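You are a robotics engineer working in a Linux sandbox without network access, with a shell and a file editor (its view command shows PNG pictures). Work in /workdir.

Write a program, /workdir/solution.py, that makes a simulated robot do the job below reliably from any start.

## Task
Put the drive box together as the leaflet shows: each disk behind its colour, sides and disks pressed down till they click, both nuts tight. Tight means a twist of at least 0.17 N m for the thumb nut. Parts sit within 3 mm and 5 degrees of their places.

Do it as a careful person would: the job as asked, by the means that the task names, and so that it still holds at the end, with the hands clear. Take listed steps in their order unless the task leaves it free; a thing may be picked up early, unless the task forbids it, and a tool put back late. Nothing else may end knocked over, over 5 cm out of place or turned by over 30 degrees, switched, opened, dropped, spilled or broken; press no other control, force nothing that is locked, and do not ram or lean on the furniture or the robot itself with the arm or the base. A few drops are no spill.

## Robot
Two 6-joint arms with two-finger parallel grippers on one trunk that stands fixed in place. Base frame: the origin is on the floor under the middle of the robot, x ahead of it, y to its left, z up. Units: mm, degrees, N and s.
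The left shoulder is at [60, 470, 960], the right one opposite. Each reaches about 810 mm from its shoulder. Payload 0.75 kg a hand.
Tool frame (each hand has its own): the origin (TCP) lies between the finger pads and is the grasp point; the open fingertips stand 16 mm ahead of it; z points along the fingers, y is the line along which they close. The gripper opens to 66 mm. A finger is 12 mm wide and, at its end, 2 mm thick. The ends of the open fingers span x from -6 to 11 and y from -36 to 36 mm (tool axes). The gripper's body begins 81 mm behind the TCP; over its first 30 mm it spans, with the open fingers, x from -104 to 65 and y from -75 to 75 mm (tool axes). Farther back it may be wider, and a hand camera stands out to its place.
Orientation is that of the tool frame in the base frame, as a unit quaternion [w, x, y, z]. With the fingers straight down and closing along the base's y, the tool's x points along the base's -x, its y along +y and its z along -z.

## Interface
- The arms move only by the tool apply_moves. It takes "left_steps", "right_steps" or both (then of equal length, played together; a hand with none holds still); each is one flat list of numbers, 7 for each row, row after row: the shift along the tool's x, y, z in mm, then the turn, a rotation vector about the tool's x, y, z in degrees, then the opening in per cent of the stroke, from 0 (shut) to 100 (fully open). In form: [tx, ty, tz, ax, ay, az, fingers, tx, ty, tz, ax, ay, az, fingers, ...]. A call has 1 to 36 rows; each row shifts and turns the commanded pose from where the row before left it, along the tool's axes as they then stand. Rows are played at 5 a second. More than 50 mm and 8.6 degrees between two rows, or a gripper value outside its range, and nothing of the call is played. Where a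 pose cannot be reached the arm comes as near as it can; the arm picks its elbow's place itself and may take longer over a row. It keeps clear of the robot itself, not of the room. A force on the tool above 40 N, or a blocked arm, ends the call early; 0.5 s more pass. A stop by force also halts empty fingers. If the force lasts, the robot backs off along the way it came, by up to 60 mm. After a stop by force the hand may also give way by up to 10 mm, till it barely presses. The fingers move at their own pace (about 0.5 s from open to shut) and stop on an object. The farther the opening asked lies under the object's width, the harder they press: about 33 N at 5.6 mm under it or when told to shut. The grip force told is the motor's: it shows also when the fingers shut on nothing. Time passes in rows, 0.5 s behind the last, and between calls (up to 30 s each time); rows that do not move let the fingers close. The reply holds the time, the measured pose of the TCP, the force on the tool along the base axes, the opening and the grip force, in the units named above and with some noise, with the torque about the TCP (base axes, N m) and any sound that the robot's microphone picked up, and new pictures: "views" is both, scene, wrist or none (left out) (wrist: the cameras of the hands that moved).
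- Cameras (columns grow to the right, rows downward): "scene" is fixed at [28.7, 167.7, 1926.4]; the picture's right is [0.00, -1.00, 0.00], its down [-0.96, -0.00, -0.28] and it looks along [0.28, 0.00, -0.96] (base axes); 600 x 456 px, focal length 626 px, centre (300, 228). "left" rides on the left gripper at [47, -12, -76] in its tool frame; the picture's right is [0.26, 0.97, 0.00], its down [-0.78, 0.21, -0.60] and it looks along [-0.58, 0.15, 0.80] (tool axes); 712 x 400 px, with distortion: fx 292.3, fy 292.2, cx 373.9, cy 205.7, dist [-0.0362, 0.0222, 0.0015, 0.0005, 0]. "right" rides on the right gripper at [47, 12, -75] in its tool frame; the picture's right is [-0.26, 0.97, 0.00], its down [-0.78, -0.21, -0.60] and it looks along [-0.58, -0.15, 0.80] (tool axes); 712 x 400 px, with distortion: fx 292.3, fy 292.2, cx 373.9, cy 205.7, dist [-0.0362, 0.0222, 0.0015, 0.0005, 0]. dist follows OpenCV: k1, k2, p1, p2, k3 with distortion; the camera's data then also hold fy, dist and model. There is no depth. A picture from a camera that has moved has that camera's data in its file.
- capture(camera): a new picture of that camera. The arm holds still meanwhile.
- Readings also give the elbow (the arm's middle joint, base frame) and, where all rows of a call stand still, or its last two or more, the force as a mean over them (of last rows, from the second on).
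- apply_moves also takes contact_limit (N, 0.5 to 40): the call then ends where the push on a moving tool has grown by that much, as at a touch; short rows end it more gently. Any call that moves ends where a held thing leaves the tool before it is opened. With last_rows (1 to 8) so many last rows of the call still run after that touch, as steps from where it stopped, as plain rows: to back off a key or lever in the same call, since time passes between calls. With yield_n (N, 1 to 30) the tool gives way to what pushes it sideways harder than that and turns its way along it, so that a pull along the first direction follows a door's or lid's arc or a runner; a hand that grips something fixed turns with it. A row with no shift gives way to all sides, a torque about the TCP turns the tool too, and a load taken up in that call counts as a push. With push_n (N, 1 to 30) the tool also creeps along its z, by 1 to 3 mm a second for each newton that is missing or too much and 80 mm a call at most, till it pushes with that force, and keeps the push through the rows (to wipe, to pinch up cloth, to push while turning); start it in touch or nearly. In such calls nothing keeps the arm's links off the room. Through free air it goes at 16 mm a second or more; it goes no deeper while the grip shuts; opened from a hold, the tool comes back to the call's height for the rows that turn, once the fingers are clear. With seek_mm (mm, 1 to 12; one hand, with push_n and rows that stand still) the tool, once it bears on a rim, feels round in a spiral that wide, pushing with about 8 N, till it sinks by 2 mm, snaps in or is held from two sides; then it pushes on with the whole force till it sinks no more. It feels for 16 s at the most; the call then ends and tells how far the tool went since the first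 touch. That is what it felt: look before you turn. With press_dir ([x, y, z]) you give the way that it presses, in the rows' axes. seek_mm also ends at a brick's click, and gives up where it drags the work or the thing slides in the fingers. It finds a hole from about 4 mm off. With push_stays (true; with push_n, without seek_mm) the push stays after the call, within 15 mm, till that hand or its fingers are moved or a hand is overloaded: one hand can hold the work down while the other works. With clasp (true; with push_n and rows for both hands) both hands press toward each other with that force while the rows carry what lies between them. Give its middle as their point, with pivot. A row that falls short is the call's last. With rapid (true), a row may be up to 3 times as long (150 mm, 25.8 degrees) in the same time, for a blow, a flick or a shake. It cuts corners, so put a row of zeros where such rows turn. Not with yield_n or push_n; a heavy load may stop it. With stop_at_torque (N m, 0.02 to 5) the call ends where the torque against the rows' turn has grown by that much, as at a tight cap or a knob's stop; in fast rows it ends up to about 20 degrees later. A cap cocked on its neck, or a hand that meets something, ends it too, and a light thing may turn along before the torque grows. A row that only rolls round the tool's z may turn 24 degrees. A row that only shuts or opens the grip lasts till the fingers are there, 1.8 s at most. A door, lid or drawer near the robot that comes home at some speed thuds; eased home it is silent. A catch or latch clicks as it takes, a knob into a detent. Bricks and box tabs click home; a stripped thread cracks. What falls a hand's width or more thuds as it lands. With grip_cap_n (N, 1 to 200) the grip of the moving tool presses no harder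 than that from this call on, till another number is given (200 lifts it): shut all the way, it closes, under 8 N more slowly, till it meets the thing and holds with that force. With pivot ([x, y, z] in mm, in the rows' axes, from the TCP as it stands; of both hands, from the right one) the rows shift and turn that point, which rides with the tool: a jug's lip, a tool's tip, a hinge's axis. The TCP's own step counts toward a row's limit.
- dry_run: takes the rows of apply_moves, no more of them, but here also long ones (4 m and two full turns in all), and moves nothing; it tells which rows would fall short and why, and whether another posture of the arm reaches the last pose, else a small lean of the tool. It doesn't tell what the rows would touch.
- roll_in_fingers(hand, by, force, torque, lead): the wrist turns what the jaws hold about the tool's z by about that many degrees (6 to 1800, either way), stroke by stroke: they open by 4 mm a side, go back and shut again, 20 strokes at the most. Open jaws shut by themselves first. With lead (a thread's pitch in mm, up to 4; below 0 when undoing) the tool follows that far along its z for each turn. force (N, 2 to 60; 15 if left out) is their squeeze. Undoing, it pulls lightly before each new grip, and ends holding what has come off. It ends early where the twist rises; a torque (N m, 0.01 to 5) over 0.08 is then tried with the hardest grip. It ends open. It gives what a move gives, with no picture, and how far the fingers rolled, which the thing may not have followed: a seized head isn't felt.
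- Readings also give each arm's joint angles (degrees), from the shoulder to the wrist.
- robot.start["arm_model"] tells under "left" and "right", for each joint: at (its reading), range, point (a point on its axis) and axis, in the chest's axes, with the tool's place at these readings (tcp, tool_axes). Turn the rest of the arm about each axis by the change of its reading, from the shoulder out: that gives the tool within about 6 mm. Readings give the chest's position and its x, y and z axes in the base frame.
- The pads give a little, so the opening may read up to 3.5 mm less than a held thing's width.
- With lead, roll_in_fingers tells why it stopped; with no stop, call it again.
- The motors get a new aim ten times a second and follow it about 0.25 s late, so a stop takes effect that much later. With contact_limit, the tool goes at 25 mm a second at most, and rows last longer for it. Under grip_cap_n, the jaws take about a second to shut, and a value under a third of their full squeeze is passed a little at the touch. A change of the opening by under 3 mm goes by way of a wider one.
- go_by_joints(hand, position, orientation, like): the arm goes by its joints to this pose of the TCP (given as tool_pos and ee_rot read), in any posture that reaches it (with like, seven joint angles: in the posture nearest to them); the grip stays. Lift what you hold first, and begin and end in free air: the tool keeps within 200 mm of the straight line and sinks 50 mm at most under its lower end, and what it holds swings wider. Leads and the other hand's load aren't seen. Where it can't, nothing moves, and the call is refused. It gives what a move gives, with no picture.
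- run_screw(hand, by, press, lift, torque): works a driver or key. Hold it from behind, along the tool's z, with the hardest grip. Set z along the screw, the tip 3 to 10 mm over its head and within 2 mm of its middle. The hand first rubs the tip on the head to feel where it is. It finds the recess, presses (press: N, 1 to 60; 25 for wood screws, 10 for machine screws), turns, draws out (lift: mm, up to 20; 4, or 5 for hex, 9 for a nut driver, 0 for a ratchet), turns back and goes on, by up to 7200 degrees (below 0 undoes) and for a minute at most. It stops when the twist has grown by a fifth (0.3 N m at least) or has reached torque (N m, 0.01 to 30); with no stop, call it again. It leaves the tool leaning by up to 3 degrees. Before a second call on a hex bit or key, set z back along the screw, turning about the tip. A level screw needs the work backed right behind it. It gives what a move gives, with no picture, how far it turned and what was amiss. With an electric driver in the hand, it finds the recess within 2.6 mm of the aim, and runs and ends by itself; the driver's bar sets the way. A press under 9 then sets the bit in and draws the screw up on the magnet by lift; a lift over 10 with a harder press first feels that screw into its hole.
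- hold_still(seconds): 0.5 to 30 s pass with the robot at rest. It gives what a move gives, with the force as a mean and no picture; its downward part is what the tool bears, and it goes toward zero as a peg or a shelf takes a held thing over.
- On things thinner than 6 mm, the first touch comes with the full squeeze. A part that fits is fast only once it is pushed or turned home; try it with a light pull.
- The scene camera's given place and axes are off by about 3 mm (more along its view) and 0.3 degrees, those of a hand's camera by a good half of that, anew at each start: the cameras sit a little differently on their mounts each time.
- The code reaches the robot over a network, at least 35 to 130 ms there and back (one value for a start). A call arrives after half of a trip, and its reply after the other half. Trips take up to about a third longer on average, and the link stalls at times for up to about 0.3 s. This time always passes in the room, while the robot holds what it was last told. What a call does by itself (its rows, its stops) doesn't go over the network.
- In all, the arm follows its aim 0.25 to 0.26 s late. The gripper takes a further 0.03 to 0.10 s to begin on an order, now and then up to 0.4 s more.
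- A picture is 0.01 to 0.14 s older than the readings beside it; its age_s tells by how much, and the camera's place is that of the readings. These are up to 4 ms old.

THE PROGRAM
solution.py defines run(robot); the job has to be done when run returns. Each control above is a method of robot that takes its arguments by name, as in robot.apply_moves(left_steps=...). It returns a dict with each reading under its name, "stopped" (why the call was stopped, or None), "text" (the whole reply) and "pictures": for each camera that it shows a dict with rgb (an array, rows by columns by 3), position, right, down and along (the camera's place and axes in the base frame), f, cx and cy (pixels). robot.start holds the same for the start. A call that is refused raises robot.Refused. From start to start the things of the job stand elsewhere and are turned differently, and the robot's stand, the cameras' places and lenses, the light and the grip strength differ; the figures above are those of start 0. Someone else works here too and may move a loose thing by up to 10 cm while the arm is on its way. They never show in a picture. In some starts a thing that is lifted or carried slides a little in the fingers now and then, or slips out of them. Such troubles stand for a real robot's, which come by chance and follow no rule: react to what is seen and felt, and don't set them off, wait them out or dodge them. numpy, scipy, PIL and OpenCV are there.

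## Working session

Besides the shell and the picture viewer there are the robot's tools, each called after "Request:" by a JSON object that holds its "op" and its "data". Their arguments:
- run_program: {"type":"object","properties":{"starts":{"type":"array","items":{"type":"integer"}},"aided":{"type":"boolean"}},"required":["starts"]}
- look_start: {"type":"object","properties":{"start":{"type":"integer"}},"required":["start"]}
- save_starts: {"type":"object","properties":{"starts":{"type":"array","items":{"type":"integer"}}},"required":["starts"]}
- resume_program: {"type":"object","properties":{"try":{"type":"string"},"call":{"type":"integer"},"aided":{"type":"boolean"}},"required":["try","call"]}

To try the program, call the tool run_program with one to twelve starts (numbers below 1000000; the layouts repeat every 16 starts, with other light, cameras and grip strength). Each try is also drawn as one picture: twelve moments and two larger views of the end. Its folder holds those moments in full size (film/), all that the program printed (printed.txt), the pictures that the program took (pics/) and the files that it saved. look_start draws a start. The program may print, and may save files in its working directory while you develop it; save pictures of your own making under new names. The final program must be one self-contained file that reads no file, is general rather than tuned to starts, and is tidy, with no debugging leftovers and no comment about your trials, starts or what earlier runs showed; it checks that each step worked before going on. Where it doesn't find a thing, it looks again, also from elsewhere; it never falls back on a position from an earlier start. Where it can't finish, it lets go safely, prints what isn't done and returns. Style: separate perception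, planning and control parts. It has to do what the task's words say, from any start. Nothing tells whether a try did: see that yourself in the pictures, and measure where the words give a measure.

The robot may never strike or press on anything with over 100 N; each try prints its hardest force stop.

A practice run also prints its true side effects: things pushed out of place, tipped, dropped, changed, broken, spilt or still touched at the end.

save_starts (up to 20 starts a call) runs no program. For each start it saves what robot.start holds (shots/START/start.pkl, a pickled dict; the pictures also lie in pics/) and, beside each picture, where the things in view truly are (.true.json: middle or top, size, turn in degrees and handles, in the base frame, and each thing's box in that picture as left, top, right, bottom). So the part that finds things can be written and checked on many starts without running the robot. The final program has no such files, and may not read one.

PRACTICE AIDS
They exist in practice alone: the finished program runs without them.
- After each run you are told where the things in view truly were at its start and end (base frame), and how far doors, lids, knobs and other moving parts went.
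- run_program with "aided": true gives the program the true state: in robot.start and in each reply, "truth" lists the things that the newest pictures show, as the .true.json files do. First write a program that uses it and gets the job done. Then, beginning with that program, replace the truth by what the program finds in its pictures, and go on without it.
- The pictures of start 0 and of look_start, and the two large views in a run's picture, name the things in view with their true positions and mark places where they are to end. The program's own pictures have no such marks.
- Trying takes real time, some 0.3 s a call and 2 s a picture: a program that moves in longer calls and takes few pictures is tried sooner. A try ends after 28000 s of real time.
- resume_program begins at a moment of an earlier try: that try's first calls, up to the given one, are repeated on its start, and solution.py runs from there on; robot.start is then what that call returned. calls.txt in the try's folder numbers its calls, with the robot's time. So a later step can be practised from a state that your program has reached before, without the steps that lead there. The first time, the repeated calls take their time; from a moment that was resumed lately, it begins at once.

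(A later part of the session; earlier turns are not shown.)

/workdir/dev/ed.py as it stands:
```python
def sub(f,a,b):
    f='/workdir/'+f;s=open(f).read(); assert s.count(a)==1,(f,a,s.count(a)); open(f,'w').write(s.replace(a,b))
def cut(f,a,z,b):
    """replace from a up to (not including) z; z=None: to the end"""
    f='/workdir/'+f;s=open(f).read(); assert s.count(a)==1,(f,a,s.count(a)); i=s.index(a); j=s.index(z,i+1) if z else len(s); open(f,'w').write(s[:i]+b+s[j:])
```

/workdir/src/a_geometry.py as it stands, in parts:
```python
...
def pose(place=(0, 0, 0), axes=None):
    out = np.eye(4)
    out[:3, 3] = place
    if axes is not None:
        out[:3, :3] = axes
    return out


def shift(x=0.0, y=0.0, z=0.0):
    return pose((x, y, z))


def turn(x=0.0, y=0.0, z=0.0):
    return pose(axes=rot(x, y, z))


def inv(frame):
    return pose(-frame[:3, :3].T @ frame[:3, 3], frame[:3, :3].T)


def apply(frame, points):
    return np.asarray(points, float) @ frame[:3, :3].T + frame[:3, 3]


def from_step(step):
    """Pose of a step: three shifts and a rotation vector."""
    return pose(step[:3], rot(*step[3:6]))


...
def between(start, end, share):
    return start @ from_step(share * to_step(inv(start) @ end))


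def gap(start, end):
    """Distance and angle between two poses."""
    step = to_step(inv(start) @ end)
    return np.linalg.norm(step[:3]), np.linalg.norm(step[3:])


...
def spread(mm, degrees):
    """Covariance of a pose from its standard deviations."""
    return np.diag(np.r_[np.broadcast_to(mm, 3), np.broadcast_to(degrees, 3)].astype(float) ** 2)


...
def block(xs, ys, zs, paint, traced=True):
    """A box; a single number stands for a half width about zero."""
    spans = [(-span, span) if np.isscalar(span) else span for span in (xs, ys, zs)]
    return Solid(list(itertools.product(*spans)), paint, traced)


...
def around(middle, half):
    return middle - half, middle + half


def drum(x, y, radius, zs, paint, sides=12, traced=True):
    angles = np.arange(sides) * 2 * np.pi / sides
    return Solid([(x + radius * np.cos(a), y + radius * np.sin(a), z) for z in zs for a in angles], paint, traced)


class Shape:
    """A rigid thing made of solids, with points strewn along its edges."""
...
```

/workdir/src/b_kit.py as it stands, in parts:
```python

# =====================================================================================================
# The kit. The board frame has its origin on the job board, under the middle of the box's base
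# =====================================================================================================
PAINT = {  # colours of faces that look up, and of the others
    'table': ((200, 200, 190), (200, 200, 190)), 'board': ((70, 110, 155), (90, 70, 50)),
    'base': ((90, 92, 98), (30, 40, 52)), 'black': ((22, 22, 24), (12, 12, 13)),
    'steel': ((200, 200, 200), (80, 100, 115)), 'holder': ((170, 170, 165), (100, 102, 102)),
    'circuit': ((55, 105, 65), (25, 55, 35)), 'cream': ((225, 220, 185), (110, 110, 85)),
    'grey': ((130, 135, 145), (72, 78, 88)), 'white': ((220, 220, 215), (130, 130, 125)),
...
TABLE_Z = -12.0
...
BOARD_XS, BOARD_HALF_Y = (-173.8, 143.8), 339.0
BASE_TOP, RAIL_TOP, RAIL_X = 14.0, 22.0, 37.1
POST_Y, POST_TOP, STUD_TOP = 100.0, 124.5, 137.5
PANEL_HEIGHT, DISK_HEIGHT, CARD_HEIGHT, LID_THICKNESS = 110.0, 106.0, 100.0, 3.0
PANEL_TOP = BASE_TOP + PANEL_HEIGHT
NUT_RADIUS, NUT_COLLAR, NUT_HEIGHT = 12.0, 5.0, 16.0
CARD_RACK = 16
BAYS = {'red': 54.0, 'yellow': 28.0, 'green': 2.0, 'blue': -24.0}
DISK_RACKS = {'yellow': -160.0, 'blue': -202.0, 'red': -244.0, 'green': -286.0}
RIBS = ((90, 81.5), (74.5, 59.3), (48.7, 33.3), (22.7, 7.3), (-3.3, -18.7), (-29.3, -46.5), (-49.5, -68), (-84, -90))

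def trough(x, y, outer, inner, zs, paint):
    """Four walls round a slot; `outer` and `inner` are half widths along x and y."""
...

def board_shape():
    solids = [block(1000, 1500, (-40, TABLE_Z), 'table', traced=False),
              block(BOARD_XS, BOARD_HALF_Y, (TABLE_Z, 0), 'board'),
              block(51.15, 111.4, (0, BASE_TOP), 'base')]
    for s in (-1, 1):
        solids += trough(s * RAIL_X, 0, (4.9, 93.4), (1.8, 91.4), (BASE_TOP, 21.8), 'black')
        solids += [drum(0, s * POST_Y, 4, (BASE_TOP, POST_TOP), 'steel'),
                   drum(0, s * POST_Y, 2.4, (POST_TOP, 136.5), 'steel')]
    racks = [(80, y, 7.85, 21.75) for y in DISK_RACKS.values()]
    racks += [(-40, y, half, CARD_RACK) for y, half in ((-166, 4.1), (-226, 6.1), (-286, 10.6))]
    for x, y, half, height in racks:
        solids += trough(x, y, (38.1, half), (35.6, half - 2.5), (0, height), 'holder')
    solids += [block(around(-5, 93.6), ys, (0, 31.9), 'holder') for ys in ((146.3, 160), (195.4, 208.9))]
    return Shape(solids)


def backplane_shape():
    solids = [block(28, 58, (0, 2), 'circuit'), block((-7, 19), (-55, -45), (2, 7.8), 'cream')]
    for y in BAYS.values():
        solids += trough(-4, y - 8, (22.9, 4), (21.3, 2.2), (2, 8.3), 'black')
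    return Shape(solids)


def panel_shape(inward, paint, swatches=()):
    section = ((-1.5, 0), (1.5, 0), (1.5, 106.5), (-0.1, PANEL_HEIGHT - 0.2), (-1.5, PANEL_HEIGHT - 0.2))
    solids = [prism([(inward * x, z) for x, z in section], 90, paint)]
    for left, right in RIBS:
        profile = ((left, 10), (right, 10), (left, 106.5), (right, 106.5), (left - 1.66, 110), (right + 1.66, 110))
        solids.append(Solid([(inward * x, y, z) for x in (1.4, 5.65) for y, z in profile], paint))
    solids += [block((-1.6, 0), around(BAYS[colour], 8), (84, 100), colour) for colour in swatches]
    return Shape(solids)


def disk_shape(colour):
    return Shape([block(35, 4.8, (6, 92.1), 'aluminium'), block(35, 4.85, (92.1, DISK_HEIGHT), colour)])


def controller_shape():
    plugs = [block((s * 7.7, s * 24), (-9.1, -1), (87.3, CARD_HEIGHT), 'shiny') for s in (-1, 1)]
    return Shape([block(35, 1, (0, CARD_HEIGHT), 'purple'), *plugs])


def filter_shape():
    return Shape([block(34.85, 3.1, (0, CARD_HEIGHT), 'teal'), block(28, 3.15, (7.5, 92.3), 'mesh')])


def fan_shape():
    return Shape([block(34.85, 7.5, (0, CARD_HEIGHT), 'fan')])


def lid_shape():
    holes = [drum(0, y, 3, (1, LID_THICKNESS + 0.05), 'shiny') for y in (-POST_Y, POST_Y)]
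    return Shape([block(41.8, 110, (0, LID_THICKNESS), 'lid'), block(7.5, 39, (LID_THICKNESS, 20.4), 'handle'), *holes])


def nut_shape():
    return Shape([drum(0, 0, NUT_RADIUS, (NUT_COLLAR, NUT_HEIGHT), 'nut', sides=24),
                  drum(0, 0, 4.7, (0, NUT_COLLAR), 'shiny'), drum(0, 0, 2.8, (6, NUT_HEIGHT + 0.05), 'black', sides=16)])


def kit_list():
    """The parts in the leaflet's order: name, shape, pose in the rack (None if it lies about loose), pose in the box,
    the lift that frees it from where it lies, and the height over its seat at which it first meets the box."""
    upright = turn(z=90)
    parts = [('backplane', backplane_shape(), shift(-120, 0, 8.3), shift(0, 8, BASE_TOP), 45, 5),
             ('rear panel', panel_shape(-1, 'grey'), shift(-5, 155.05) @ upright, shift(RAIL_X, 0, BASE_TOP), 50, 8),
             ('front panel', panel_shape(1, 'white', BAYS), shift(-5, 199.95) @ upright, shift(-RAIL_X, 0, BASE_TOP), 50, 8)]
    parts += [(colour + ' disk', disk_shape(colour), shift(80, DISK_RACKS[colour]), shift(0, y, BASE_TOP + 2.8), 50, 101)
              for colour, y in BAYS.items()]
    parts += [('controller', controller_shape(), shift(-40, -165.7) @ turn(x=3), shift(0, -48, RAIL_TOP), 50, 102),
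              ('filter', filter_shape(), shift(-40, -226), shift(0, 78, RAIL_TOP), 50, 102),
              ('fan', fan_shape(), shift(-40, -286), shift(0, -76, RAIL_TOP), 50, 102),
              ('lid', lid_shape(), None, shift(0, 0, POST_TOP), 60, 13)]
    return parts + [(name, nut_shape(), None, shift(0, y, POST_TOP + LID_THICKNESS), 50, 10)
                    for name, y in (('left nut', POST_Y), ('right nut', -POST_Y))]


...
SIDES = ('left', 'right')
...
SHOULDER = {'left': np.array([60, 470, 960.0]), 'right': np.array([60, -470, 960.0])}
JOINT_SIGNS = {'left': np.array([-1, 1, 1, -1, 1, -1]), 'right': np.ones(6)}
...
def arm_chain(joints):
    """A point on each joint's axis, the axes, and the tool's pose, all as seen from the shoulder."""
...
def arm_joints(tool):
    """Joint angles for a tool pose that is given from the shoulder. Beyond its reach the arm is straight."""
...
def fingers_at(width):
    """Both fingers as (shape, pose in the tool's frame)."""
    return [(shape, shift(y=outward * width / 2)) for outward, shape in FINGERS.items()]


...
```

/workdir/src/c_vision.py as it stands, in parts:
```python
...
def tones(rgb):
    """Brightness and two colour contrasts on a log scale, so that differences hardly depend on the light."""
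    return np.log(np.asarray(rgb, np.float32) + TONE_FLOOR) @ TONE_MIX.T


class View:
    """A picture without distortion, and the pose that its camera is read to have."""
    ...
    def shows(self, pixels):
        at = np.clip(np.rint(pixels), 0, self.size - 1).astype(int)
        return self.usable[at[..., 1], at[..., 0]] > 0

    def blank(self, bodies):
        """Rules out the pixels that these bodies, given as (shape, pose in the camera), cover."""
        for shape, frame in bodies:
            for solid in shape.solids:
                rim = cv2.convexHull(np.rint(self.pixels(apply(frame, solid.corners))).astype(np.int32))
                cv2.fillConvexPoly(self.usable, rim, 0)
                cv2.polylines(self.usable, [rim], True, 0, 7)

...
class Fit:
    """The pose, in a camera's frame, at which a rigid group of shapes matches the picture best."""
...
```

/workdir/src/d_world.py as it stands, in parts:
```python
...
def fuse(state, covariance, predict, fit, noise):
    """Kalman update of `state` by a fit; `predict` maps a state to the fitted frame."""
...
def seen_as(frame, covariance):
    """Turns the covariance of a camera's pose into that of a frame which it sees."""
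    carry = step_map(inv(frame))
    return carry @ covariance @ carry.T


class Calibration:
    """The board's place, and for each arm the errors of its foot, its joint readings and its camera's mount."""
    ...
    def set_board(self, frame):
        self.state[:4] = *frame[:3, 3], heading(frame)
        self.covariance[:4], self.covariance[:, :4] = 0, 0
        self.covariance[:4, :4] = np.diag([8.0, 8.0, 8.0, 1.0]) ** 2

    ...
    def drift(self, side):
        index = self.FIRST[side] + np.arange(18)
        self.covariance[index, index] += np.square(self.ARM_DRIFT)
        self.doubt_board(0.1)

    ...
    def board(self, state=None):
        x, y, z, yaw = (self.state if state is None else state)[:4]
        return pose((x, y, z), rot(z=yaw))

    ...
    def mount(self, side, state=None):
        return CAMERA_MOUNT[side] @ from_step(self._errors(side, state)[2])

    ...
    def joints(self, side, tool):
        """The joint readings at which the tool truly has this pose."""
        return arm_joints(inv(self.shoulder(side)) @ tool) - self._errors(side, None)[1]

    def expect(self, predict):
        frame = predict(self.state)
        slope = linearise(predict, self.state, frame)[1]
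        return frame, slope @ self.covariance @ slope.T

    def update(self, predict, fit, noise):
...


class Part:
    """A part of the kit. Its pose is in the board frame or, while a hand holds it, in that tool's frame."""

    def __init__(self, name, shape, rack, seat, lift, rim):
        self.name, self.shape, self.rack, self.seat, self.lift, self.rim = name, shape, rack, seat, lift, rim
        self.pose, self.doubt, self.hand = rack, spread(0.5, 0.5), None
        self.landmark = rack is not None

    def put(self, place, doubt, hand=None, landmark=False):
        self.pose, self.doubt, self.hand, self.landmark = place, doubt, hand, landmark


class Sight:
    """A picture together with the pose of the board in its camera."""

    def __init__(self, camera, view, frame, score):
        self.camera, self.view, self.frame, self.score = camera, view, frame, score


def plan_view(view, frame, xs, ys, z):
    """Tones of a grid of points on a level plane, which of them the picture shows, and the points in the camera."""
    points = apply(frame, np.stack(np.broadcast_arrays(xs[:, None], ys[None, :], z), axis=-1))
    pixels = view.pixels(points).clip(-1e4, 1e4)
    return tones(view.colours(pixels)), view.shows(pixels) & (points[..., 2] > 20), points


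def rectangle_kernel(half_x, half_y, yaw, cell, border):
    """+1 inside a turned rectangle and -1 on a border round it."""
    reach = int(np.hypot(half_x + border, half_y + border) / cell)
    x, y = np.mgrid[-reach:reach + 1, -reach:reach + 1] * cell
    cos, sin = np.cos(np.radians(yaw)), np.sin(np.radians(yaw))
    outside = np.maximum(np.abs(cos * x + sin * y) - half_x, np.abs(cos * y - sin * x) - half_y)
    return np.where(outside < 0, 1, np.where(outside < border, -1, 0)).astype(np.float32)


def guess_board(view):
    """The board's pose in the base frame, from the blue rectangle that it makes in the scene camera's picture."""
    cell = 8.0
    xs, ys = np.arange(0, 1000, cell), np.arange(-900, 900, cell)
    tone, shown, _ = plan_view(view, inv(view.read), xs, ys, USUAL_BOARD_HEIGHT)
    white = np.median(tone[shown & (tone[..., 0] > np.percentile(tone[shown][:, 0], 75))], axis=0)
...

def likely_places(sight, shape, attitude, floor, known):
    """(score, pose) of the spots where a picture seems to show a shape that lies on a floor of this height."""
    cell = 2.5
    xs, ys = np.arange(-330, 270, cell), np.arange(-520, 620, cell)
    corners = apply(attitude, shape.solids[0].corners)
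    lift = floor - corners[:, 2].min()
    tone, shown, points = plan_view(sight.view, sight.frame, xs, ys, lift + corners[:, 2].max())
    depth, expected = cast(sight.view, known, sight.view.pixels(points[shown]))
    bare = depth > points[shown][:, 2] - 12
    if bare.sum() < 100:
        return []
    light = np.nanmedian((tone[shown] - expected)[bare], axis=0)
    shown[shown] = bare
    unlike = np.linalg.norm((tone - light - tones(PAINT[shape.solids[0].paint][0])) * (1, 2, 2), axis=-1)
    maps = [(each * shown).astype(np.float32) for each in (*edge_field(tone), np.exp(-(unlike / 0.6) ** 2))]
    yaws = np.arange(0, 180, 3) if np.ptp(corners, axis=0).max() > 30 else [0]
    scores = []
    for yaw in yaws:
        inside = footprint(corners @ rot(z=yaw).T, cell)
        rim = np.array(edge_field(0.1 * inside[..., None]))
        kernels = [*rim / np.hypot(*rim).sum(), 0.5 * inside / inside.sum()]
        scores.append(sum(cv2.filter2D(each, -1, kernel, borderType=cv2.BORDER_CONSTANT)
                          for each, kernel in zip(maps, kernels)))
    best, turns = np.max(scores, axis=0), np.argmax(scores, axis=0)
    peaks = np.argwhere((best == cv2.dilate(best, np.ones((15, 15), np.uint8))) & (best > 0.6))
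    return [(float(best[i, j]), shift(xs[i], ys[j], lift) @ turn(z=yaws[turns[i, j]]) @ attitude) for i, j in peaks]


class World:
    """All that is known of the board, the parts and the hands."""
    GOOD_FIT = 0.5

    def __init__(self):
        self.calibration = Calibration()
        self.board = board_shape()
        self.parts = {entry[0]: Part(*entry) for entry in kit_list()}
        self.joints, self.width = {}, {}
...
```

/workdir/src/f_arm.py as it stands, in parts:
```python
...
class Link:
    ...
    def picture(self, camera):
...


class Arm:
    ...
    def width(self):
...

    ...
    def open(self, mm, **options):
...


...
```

```bash
cd /workdir; cp -r src dev/src_v1; python3 - <<'E'
exec(open('dev/ed.py').read())
f='src/b_kit.py'
sub(f,"""BAYS = {'red': 54.0, 'yellow': 28.0, 'green': 2.0, 'blue': -24.0}
DISK_RACKS = {'yellow': -160.0, 'blue': -202.0, 'red': -244.0, 'green': -286.0}
""","""THREAD_PITCH = 0.8
DISK_COLOURS = ('red', 'yellow', 'green', 'blue')
BAYS = (54.0, 28.0, 2.0, -24.0)
DISK_RACKS = (-160.0, -202.0, -244.0, -286.0)
SWATCH_Z = 92.0
""")
cut(f,"def board_shape():","def backplane_shape():",'''GROUND = [block(1000, 1500, (-40, TABLE_Z), 'table', traced=False),
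          block(BOARD_XS, BOARD_HALF_Y, (TABLE_Z, 0), 'board')]


def board_shape():
    racks = [(80, y, 7.85, 21.75) for y in DISK_RACKS]
    racks += [(-40, y, half, CARD_RACK) for y, half in ((-166, 4.1), (-226, 6.1), (-286, 10.6))]
    solids = [wall for x, y, half, height in racks
              for wall in trough(x, y, (38.1, half), (35.6, half - 2.5), (0, height), 'holder')]
    solids += [block(around(-5, 93.6), ys, (0, 31.9), 'holder') for ys in ((146.3, 160), (195.4, 208.9))]
    return Shape(GROUND + solids)


def base_shape():
    solids = [block(51.15, 111.4, (0, BASE_TOP), 'base')]
    for s in (-1, 1):
        solids += trough(s * RAIL_X, 0, (4.9, 93.4), (1.8, 91.4), (BASE_TOP, 21.8), 'black')
        solids += [drum(0, s * POST_Y, 4, (BASE_TOP, POST_TOP), 'steel'),
                   drum(0, s * POST_Y, 2.4, (POST_TOP, 136.5), 'steel')]
    return Shape(solids)


''')
sub(f,"for y in BAYS.values():","for y in BAYS:")
sub(f,"solids += [block((-1.6, 0), around(BAYS[colour], 8), (84, 100), colour) for colour in swatches]",
"solids += [block((-1.6, 0), around(y, 8), around(SWATCH_Z, 8), colour) for y, colour in zip(BAYS, swatches)]")
cut(f,"def kit_list():","# =====================================================================================================\n# The robot",'''class Part:
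    """A thing of the job. `rack` is its pose at the start (None if it lies about loose), `seat` its pose in the
    box, and `rim` the height over its seat at which it first meets the box."""

    def __init__(self, kind, name, shape, rack, seat=None, rim=0):
        self.kind, self.name, self.shape, self.rack, self.seat, self.rim = kind, name, shape, rack, seat, rim
        self.latches = kind in ('panel', 'disk')
        self.pose, self.doubt, self.hand = rack, spread(0.5, 0.5), None
        self.landmark = rack is not None

    def put(self, place, doubt, hand=None):
        """The pose is in the board frame or, while a hand holds the part, in that tool's frame."""
        self.pose, self.doubt, self.hand, self.landmark = place, doubt, hand, False

    @property
    def in_box(self):
        return self.pose is not None and not self.hand and gap(self.pose, self.seat)[0] < 10

    @property
    def top(self):
        """The point at which it can be pressed down."""
        middle = (self.shape.low[0] + self.shape.high[0]) / 2
        return np.array({'panel': (middle, 15, PANEL_HEIGHT), 'backplane': (0, 7, 2)}.get(
            self.kind, (0, 0, self.shape.high[2])))


def kit_list():
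    """The parts in the leaflet's order. The disks get their colours and seats once these have been seen."""
    across = turn(z=90)
    return [
        Part('backplane', 'backplane', backplane_shape(), shift(-120, 0, 8.3), shift(0, 8, BASE_TOP), 5),
        Part('panel', 'rear panel', panel_shape(-1, 'grey'), shift(-5, 155.05) @ across, shift(RAIL_X, 0, BASE_TOP), 8),
        Part('panel', 'front panel', panel_shape(1, 'white', ['shiny'] * 4), shift(-5, 199.95) @ across,
             shift(-RAIL_X, 0, BASE_TOP), 8),
        *[Part('disk', 'disk', disk_shape('shiny'), shift(80, rack), disk_seat(bay), 101)
          for rack, bay in zip(DISK_RACKS, BAYS)],
        Part('card', 'controller', controller_shape(), shift(-40, -165.7) @ turn(x=3), shift(0, -48, RAIL_TOP), 102),
        Part('card', 'filter', filter_shape(), shift(-40, -226), shift(0, 78, RAIL_TOP), 102),
        Part('card', 'fan', fan_shape(), shift(-40, -286), shift(0, -76, RAIL_TOP), 102),
        Part('lid', 'lid', lid_shape(), None, shift(0, 0, POST_TOP), 13),
        *[Part('nut', name, nut_shape(), None, shift(0, y, LID_TOP), 10)
          for name, y in (('left nut', POST_Y), ('right nut', -POST_Y))]]


def disk_seat(bay):
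    return shift(0, bay, BASE_TOP + 2.8)


''')
sub(f,"POST_Y, POST_TOP, STUD_TOP = 100.0, 124.5, 137.5","POST_Y, POST_TOP = 100.0, 124.5")
sub(f,"PANEL_TOP = BASE_TOP + PANEL_HEIGHT","LID_TOP = POST_TOP + LID_THICKNESS")

f='src/d_world.py'
cut(f,"class Part:","class Sight:","")
s=open(f).read();s=s[:s.index("class World:")]+'''def name_colours(sight, points):
    """Which of the disks' colours a picture shows at each of four points of the board frame; None if unclear."""
    pixels = sight.view.pixels(apply(sight.frame, points))
    if not sight.view.shows(pixels).all():
        return None
    seen = tones(sight.view.colours(pixels[None])[0])[:, 1:]
    known = {colour: tones(np.mean(PAINT[colour], axis=0))[1:] for colour in DISK_COLOURS}

    def likeness(order):
        return np.corrcoef(*[(each - each.mean(0)).ravel() for each in (seen, np.array([known[c] for c in order]))])[0, 1]

    best = max(itertools.permutations(DISK_COLOURS), key=likeness)
    return best if likeness(best) > 0.9 else None


class World:
    """All that is known of the board, the parts and the hands."""
    GOOD_FIT, FEWEST_POINTS = 0.5, 20

    def __init__(self):
        self.calibration = Calibration()
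        self.board = Part('fixture', 'board', board_shape(), np.eye(4))
        self.base = Part('fixture', 'base', base_shape(), np.eye(4))
        self.parts = kit_list()
        self.joints, self.width = {}, {}

    def take_readings(self, reply):
        for side in SIDES:
            if side + '_tool_pos' in reply:
                angles = np.delete(reply[side + '_joint angles'], 2) * JOINT_SIGNS[side]
                place = np.array(reply[side + '_tool_pos']) - SHOULDER[side]
                read = pose(place, Rotation.from_quat(np.roll(reply[side + '_ee_rot'], -1)).as_matrix())
                self.joints[side] = arm_joints(between(read, pose(place, arm_chain(angles)[2][:3, :3]), 0.5))
                self.width[side] = reply[side + '_width']

    def tool(self, side):
        return self.calibration.tool(side, self.joints[side])

    def bodies(self, side):
        return self.calibration.bodies(side, self.joints[side], self.width[side])

    def of_kind(self, kind):
        return [part for part in self.parts if part.kind == kind]

    def things(self, but=None):
        """Everything whose pose is known."""
        return [part for part in (self.board, self.base, *self.parts) if part.pose is not None and part is not but]

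    def load(self, side):
        return next((part for part in self.parts if part.hand == side), None)

    def place(self, part):
        """A part's pose in the board frame."""
        return self.tool(part.hand) @ part.pose if part.hand else part.pose

    def _hiders(self, camera, frame, parts):
        """The given parts and the hands, save for the camera's own, as bodies in the camera's frame."""
        bodies = [(part.shape, self.place(part)) for part in parts]
        bodies += [body for side in SIDES if side != camera for body in self.bodies(side)]
        return [(shape, frame @ place) for shape, place in bodies]

    def _fit_landmarks(self, camera, view, frame, covariance):
        landmarks = [(part.shape, part.pose) for part in self.things() if part.landmark]
        others = [part for part in self.things() if not part.landmark]
        return Fit(view, landmarks, frame, covariance, self._hiders(camera, frame, others))

    def overview(self, picture):
        """The scene camera's sight of the board."""
        view = View(picture)
        fit = self._fit_landmarks('scene', view, inv(view.read) @ self.calibration.board(), spread(10, (0.4, 0.4, 1.5)))
        return Sight('scene', view, fit.frame, fit.score)

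    def find_board(self, picture):
        """Looks for the board all over the scene camera's picture. Tells whether it is there."""
        self.calibration.set_board(guess_board(View(picture)))
        sight = self.overview(picture)
        if sight.score > 0.35:
            self.calibration.set_board(sight.view.read @ sight.frame)
        return sight.score > 0.35

    def see_fingers(self, side, picture):
        """Refines the camera's mount by where the fingertips stand in its picture."""
        def predict(state):
            return inv(self.calibration.mount(side, state))

        frame, covariance = self.calibration.expect(predict)
        fit = Fit(View(picture), fingers_at(self.width[side]), frame, covariance + spread(0.3, 0.05))
        if fit.score > self.GOOD_FIT:
            self.calibration.update(predict, fit, spread(0.15, 0.3))

    def see(self, side, picture):
        """Fits the landmarks to a hand camera's picture, and refines the calibration by it."""
        def predict(state):
            return inv(self.calibration.tool(side, self.joints[side], state) @ self.calibration.mount(side, state))

        view, tool = View(picture), inv(self.calibration.mount(side))
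        view.blank([(shape, tool @ place) for shape, place in fingers_at(self.width[side])])
        self.calibration.drift(side)
        frame, covariance = self.calibration.expect(predict)
        fit = self._fit_landmarks(side, view, frame, covariance + seen_as(frame, spread(0.4, 0.15)))
        if fit.score < self.GOOD_FIT or fit.count < 2 * self.FEWEST_POINTS:
            return Sight(side, view, frame, 0.0)
        self.calibration.update(predict, fit, seen_as(fit.frame, spread(0.2, 0.06)))
        return Sight(side, view, fit.frame, fit.score)

    def read_disks(self, sight):
        """Gives the disks the colours that they show in their racks. Tells whether these are clear."""
        disks = self.of_kind('disk')
        colours = name_colours(sight, [apply(disk.pose, disk.top) for disk in disks])
        for disk, colour in zip(disks, colours or ()):
            disk.name, disk.shape = colour + ' disk', disk_shape(colour)
        return bool(colours)

    def read_swatches(self, sight):
        """Gives each disk the bay behind its colour on the front panel. Tells whether the colours are clear."""
        front, disks = self.of_kind('panel')[1], {disk.name: disk for disk in self.of_kind('disk')}
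        colours = name_colours(sight, apply(front.pose, [(-1.6, y, SWATCH_Z) for y in BAYS]))
        if colours:
            front.shape = panel_shape(1, 'white', colours)
            for number, (colour, bay) in enumerate(zip(colours, BAYS), self.parts.index(front) + 1):
                self.parts[number] = disks[colour + ' disk']
                self.parts[number].seat = disk_seat(bay)
        return bool(colours)

    def guesses(self, part, sight):
        """(likeness, pose) of the places at which a picture seems to show a loose part, the likeliest first."""
        known = self._hiders(sight.camera, sight.frame, self.things(but=part))
        floors = (TABLE_Z / 4,) if part.kind == 'lid' else (0, TABLE_Z)
        places = [(likeness, place) for floor in floors for likeness, place in likely_places(sight, part.shape, floor, known)
                  if part.kind == 'lid' or floor == ground_height(place)]
        return sorted(places, key=lambda place: -place[0])

    def spot(self, part, sight):
        """Looks for a loose part all over a hand camera's picture. Tells whether it is there."""
        doubt = spread((3, 3, 0.5), 0.5) if part.kind == 'nut' else spread((6, 6, 4), (3, 6, 2))
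        rated = []
        for likeness, place in self.guesses(part, sight)[:4]:
            for yaw in (0, 180) if part.kind == 'backplane' else (0,):
                part.put(place @ turn(z=yaw), doubt)
                score = self.measure(part, sight)
                rated += [(likeness + score, part.pose, part.doubt)] * (score > 0.6)
        part.put(*max(rated, key=lambda each: each[0], default=(0, None, doubt))[1:])
        return bool(rated)

    def measure(self, part, sight):
        """Refines a part's pose by a picture. Tells how well the part matched, from 0 to 1."""
        if part.hand == sight.camera:
            carrier = inv(self.calibration.mount(part.hand))
        else:
            carrier = sight.frame @ (self.tool(part.hand) if part.hand else np.eye(4))
        frame = carrier @ part.pose
        hiders = self._hiders(sight.camera, sight.frame, self.things(but=part))
        noise = seen_as(frame, spread(0.1, 0.03))
        fit = Fit(sight.view, [(part.shape, np.eye(4))], frame, part.doubt + 4 * noise, hiders)
        if fit.count < self.FEWEST_POINTS:
            return 0.0
        if fit.score > self.GOOD_FIT:
            step, part.doubt = fuse(np.zeros(6), part.doubt, lambda step: frame @ from_step(step), fit, noise)
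            part.pose = part.pose @ from_step(step)
        return fit.score
'''
open(f,'w').write(s)
sub(f,"def likely_places(sight, shape, attitude, floor, known):","def likely_places(sight, shape, floor, known):")
sub(f,"""    corners = apply(attitude, shape.solids[0].corners)
    lift = floor - corners[:, 2].min()
    tone, shown, points = plan_view(sight.view, sight.frame, xs, ys, lift + corners[:, 2].max())""","""    corners = shape.solids[0].corners
    tone, shown, points = plan_view(sight.view, sight.frame, xs, ys, floor + corners[:, 2].max())""")
sub(f,"shift(xs[i], ys[j], lift) @ turn(z=yaws[turns[i, j]]) @ attitude)","shift(xs[i], ys[j], floor) @ turn(z=yaws[turns[i, j]]))")
sub('src/b_kit.py','''def board_shape():''','''def ground_height(place):
    x, y, _ = place[:3, 3]
    return 0 if BOARD_XS[0] < x < BOARD_XS[1] and abs(y) < BOARD_HALF_Y else TABLE_Z


def board_shape():''')
E
cat dev/ed.py; git -C /workdir log --oneline 2>/dev/null | head -3; python3 - <<'E'
import json,glob
for k in range(16):
    T=json.load(open(glob.glob(f'/workdir/shots/{k}/pics/*scene.true.json')[0]))
    T=T if isinstance(T,list) else T.get('things',T)
    b=[t for t in T if t['name']=='drive box base'][0]['centre']
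    print(k,[(t['name'][:9],[round(t['centre'][0]-b[0]),round(t['centre'][1]-b[1]),t['centre'][2]-752],t.get('tilt')) for t in T if 'nut' in t['name'] or not any(w in t['name'] for w in('disk','panel','board','base','card','filter','fan','lid')) and 'centre' in t])
E
```

```text
def sub(f,a,b):
    f='/workdir/'+f;s=open(f).read(); assert s.count(a)==1,(f,a,s.count(a)); open(f,'w').write(s.replace(a,b))
def cut(f,a,z,b):
    """replace from a up to (not including) z; z=None: to the end"""
    f='/workdir/'+f;s=open(f).read(); assert s.count(a)==1,(f,a,s.count(a)); i=s.index(a); j=s.index(z,i+1) if z else len(s); open(f,'w').write(s[:i]+b+s[j:])
0 [('thumb nut', [-110, -157, 8.0], 0), ('thumb nut', [-130, -245, 8.0], 0)]
1 [('thumb nut', [-130, -175, 8.0], 0), ('thumb nut', [-130, -245, 8.0], 0), ('drive box', [295, -20, 121.0], 0)]
2 [('thumb nut', [-138, -186, 8.0], 0), ('thumb nut', [-137, -259, 8.0], 0)]
3 [('thumb nut', [-130, -175, 8.0], 0), ('thumb nut', [-130, -245, 8.0], 0)]
4 [('thumb nut', [-130, -175, 8.0], 0), ('thumb nut', [-130, -245, 8.0], 0)]
5 [('thumb nut', [-130, -175, 8.0], 0), ('thumb nut', [-114, -242, 8.0], 0), ('drive box', [301, -17, 121.0], 0)]
6 [('thumb nut', [-110, -190, 8.0], 0), ('thumb nut', [-108, -234, 8.0], 0), ('drive box', [291, -97, 121.0], 0)]
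7 [('thumb nut', [-118, -168, 8.0], 0), ('thumb nut', [-130, -245, 8.0], 0)]
8 [('thumb nut', [-130, -175, 8.0], 0), ('thumb nut', [-137, -259, 8.0], 0)]
9 [('thumb nut', [-130, -175, 8.0], 0), ('thumb nut', [-116, -241, 8.0], 0), ('drive box', [277, -29, 121.0], 0)]
10 [('thumb nut', [-130, -175, 8.0], 0), ('thumb nut', [-146, -259, 8.0], 0)]
11 [('thumb nut', [-121, -191, 8.0], 0), ('thumb nut', [-130, -245, 8.0], 0), ('drive box', [287, -49, 121.0], 0)]
12 [('thumb nut', [-130, -175, 8.0], 0), ('thumb nut', [-130, -245, 8.0], 0), ('drive box', [286, -2, 121.0], 0)]
13 [('thumb nut', [-145, -159, 8.0], 0), ('thumb nut', [-130, -245, 8.0], 0), ('blue staf', [207, -490, 32.0], None)]
14 [('thumb nut', [-130, -175, 8.0], 0), ('thumb nut', [-130, -245, 8.0], 0), ('drive box', [293, -44, 121.0], 0)]
15 [('thumb nut', [-130, -175, 8.0], 0), ('thumb nut', [-148, -226, 8.0], 0)]
```

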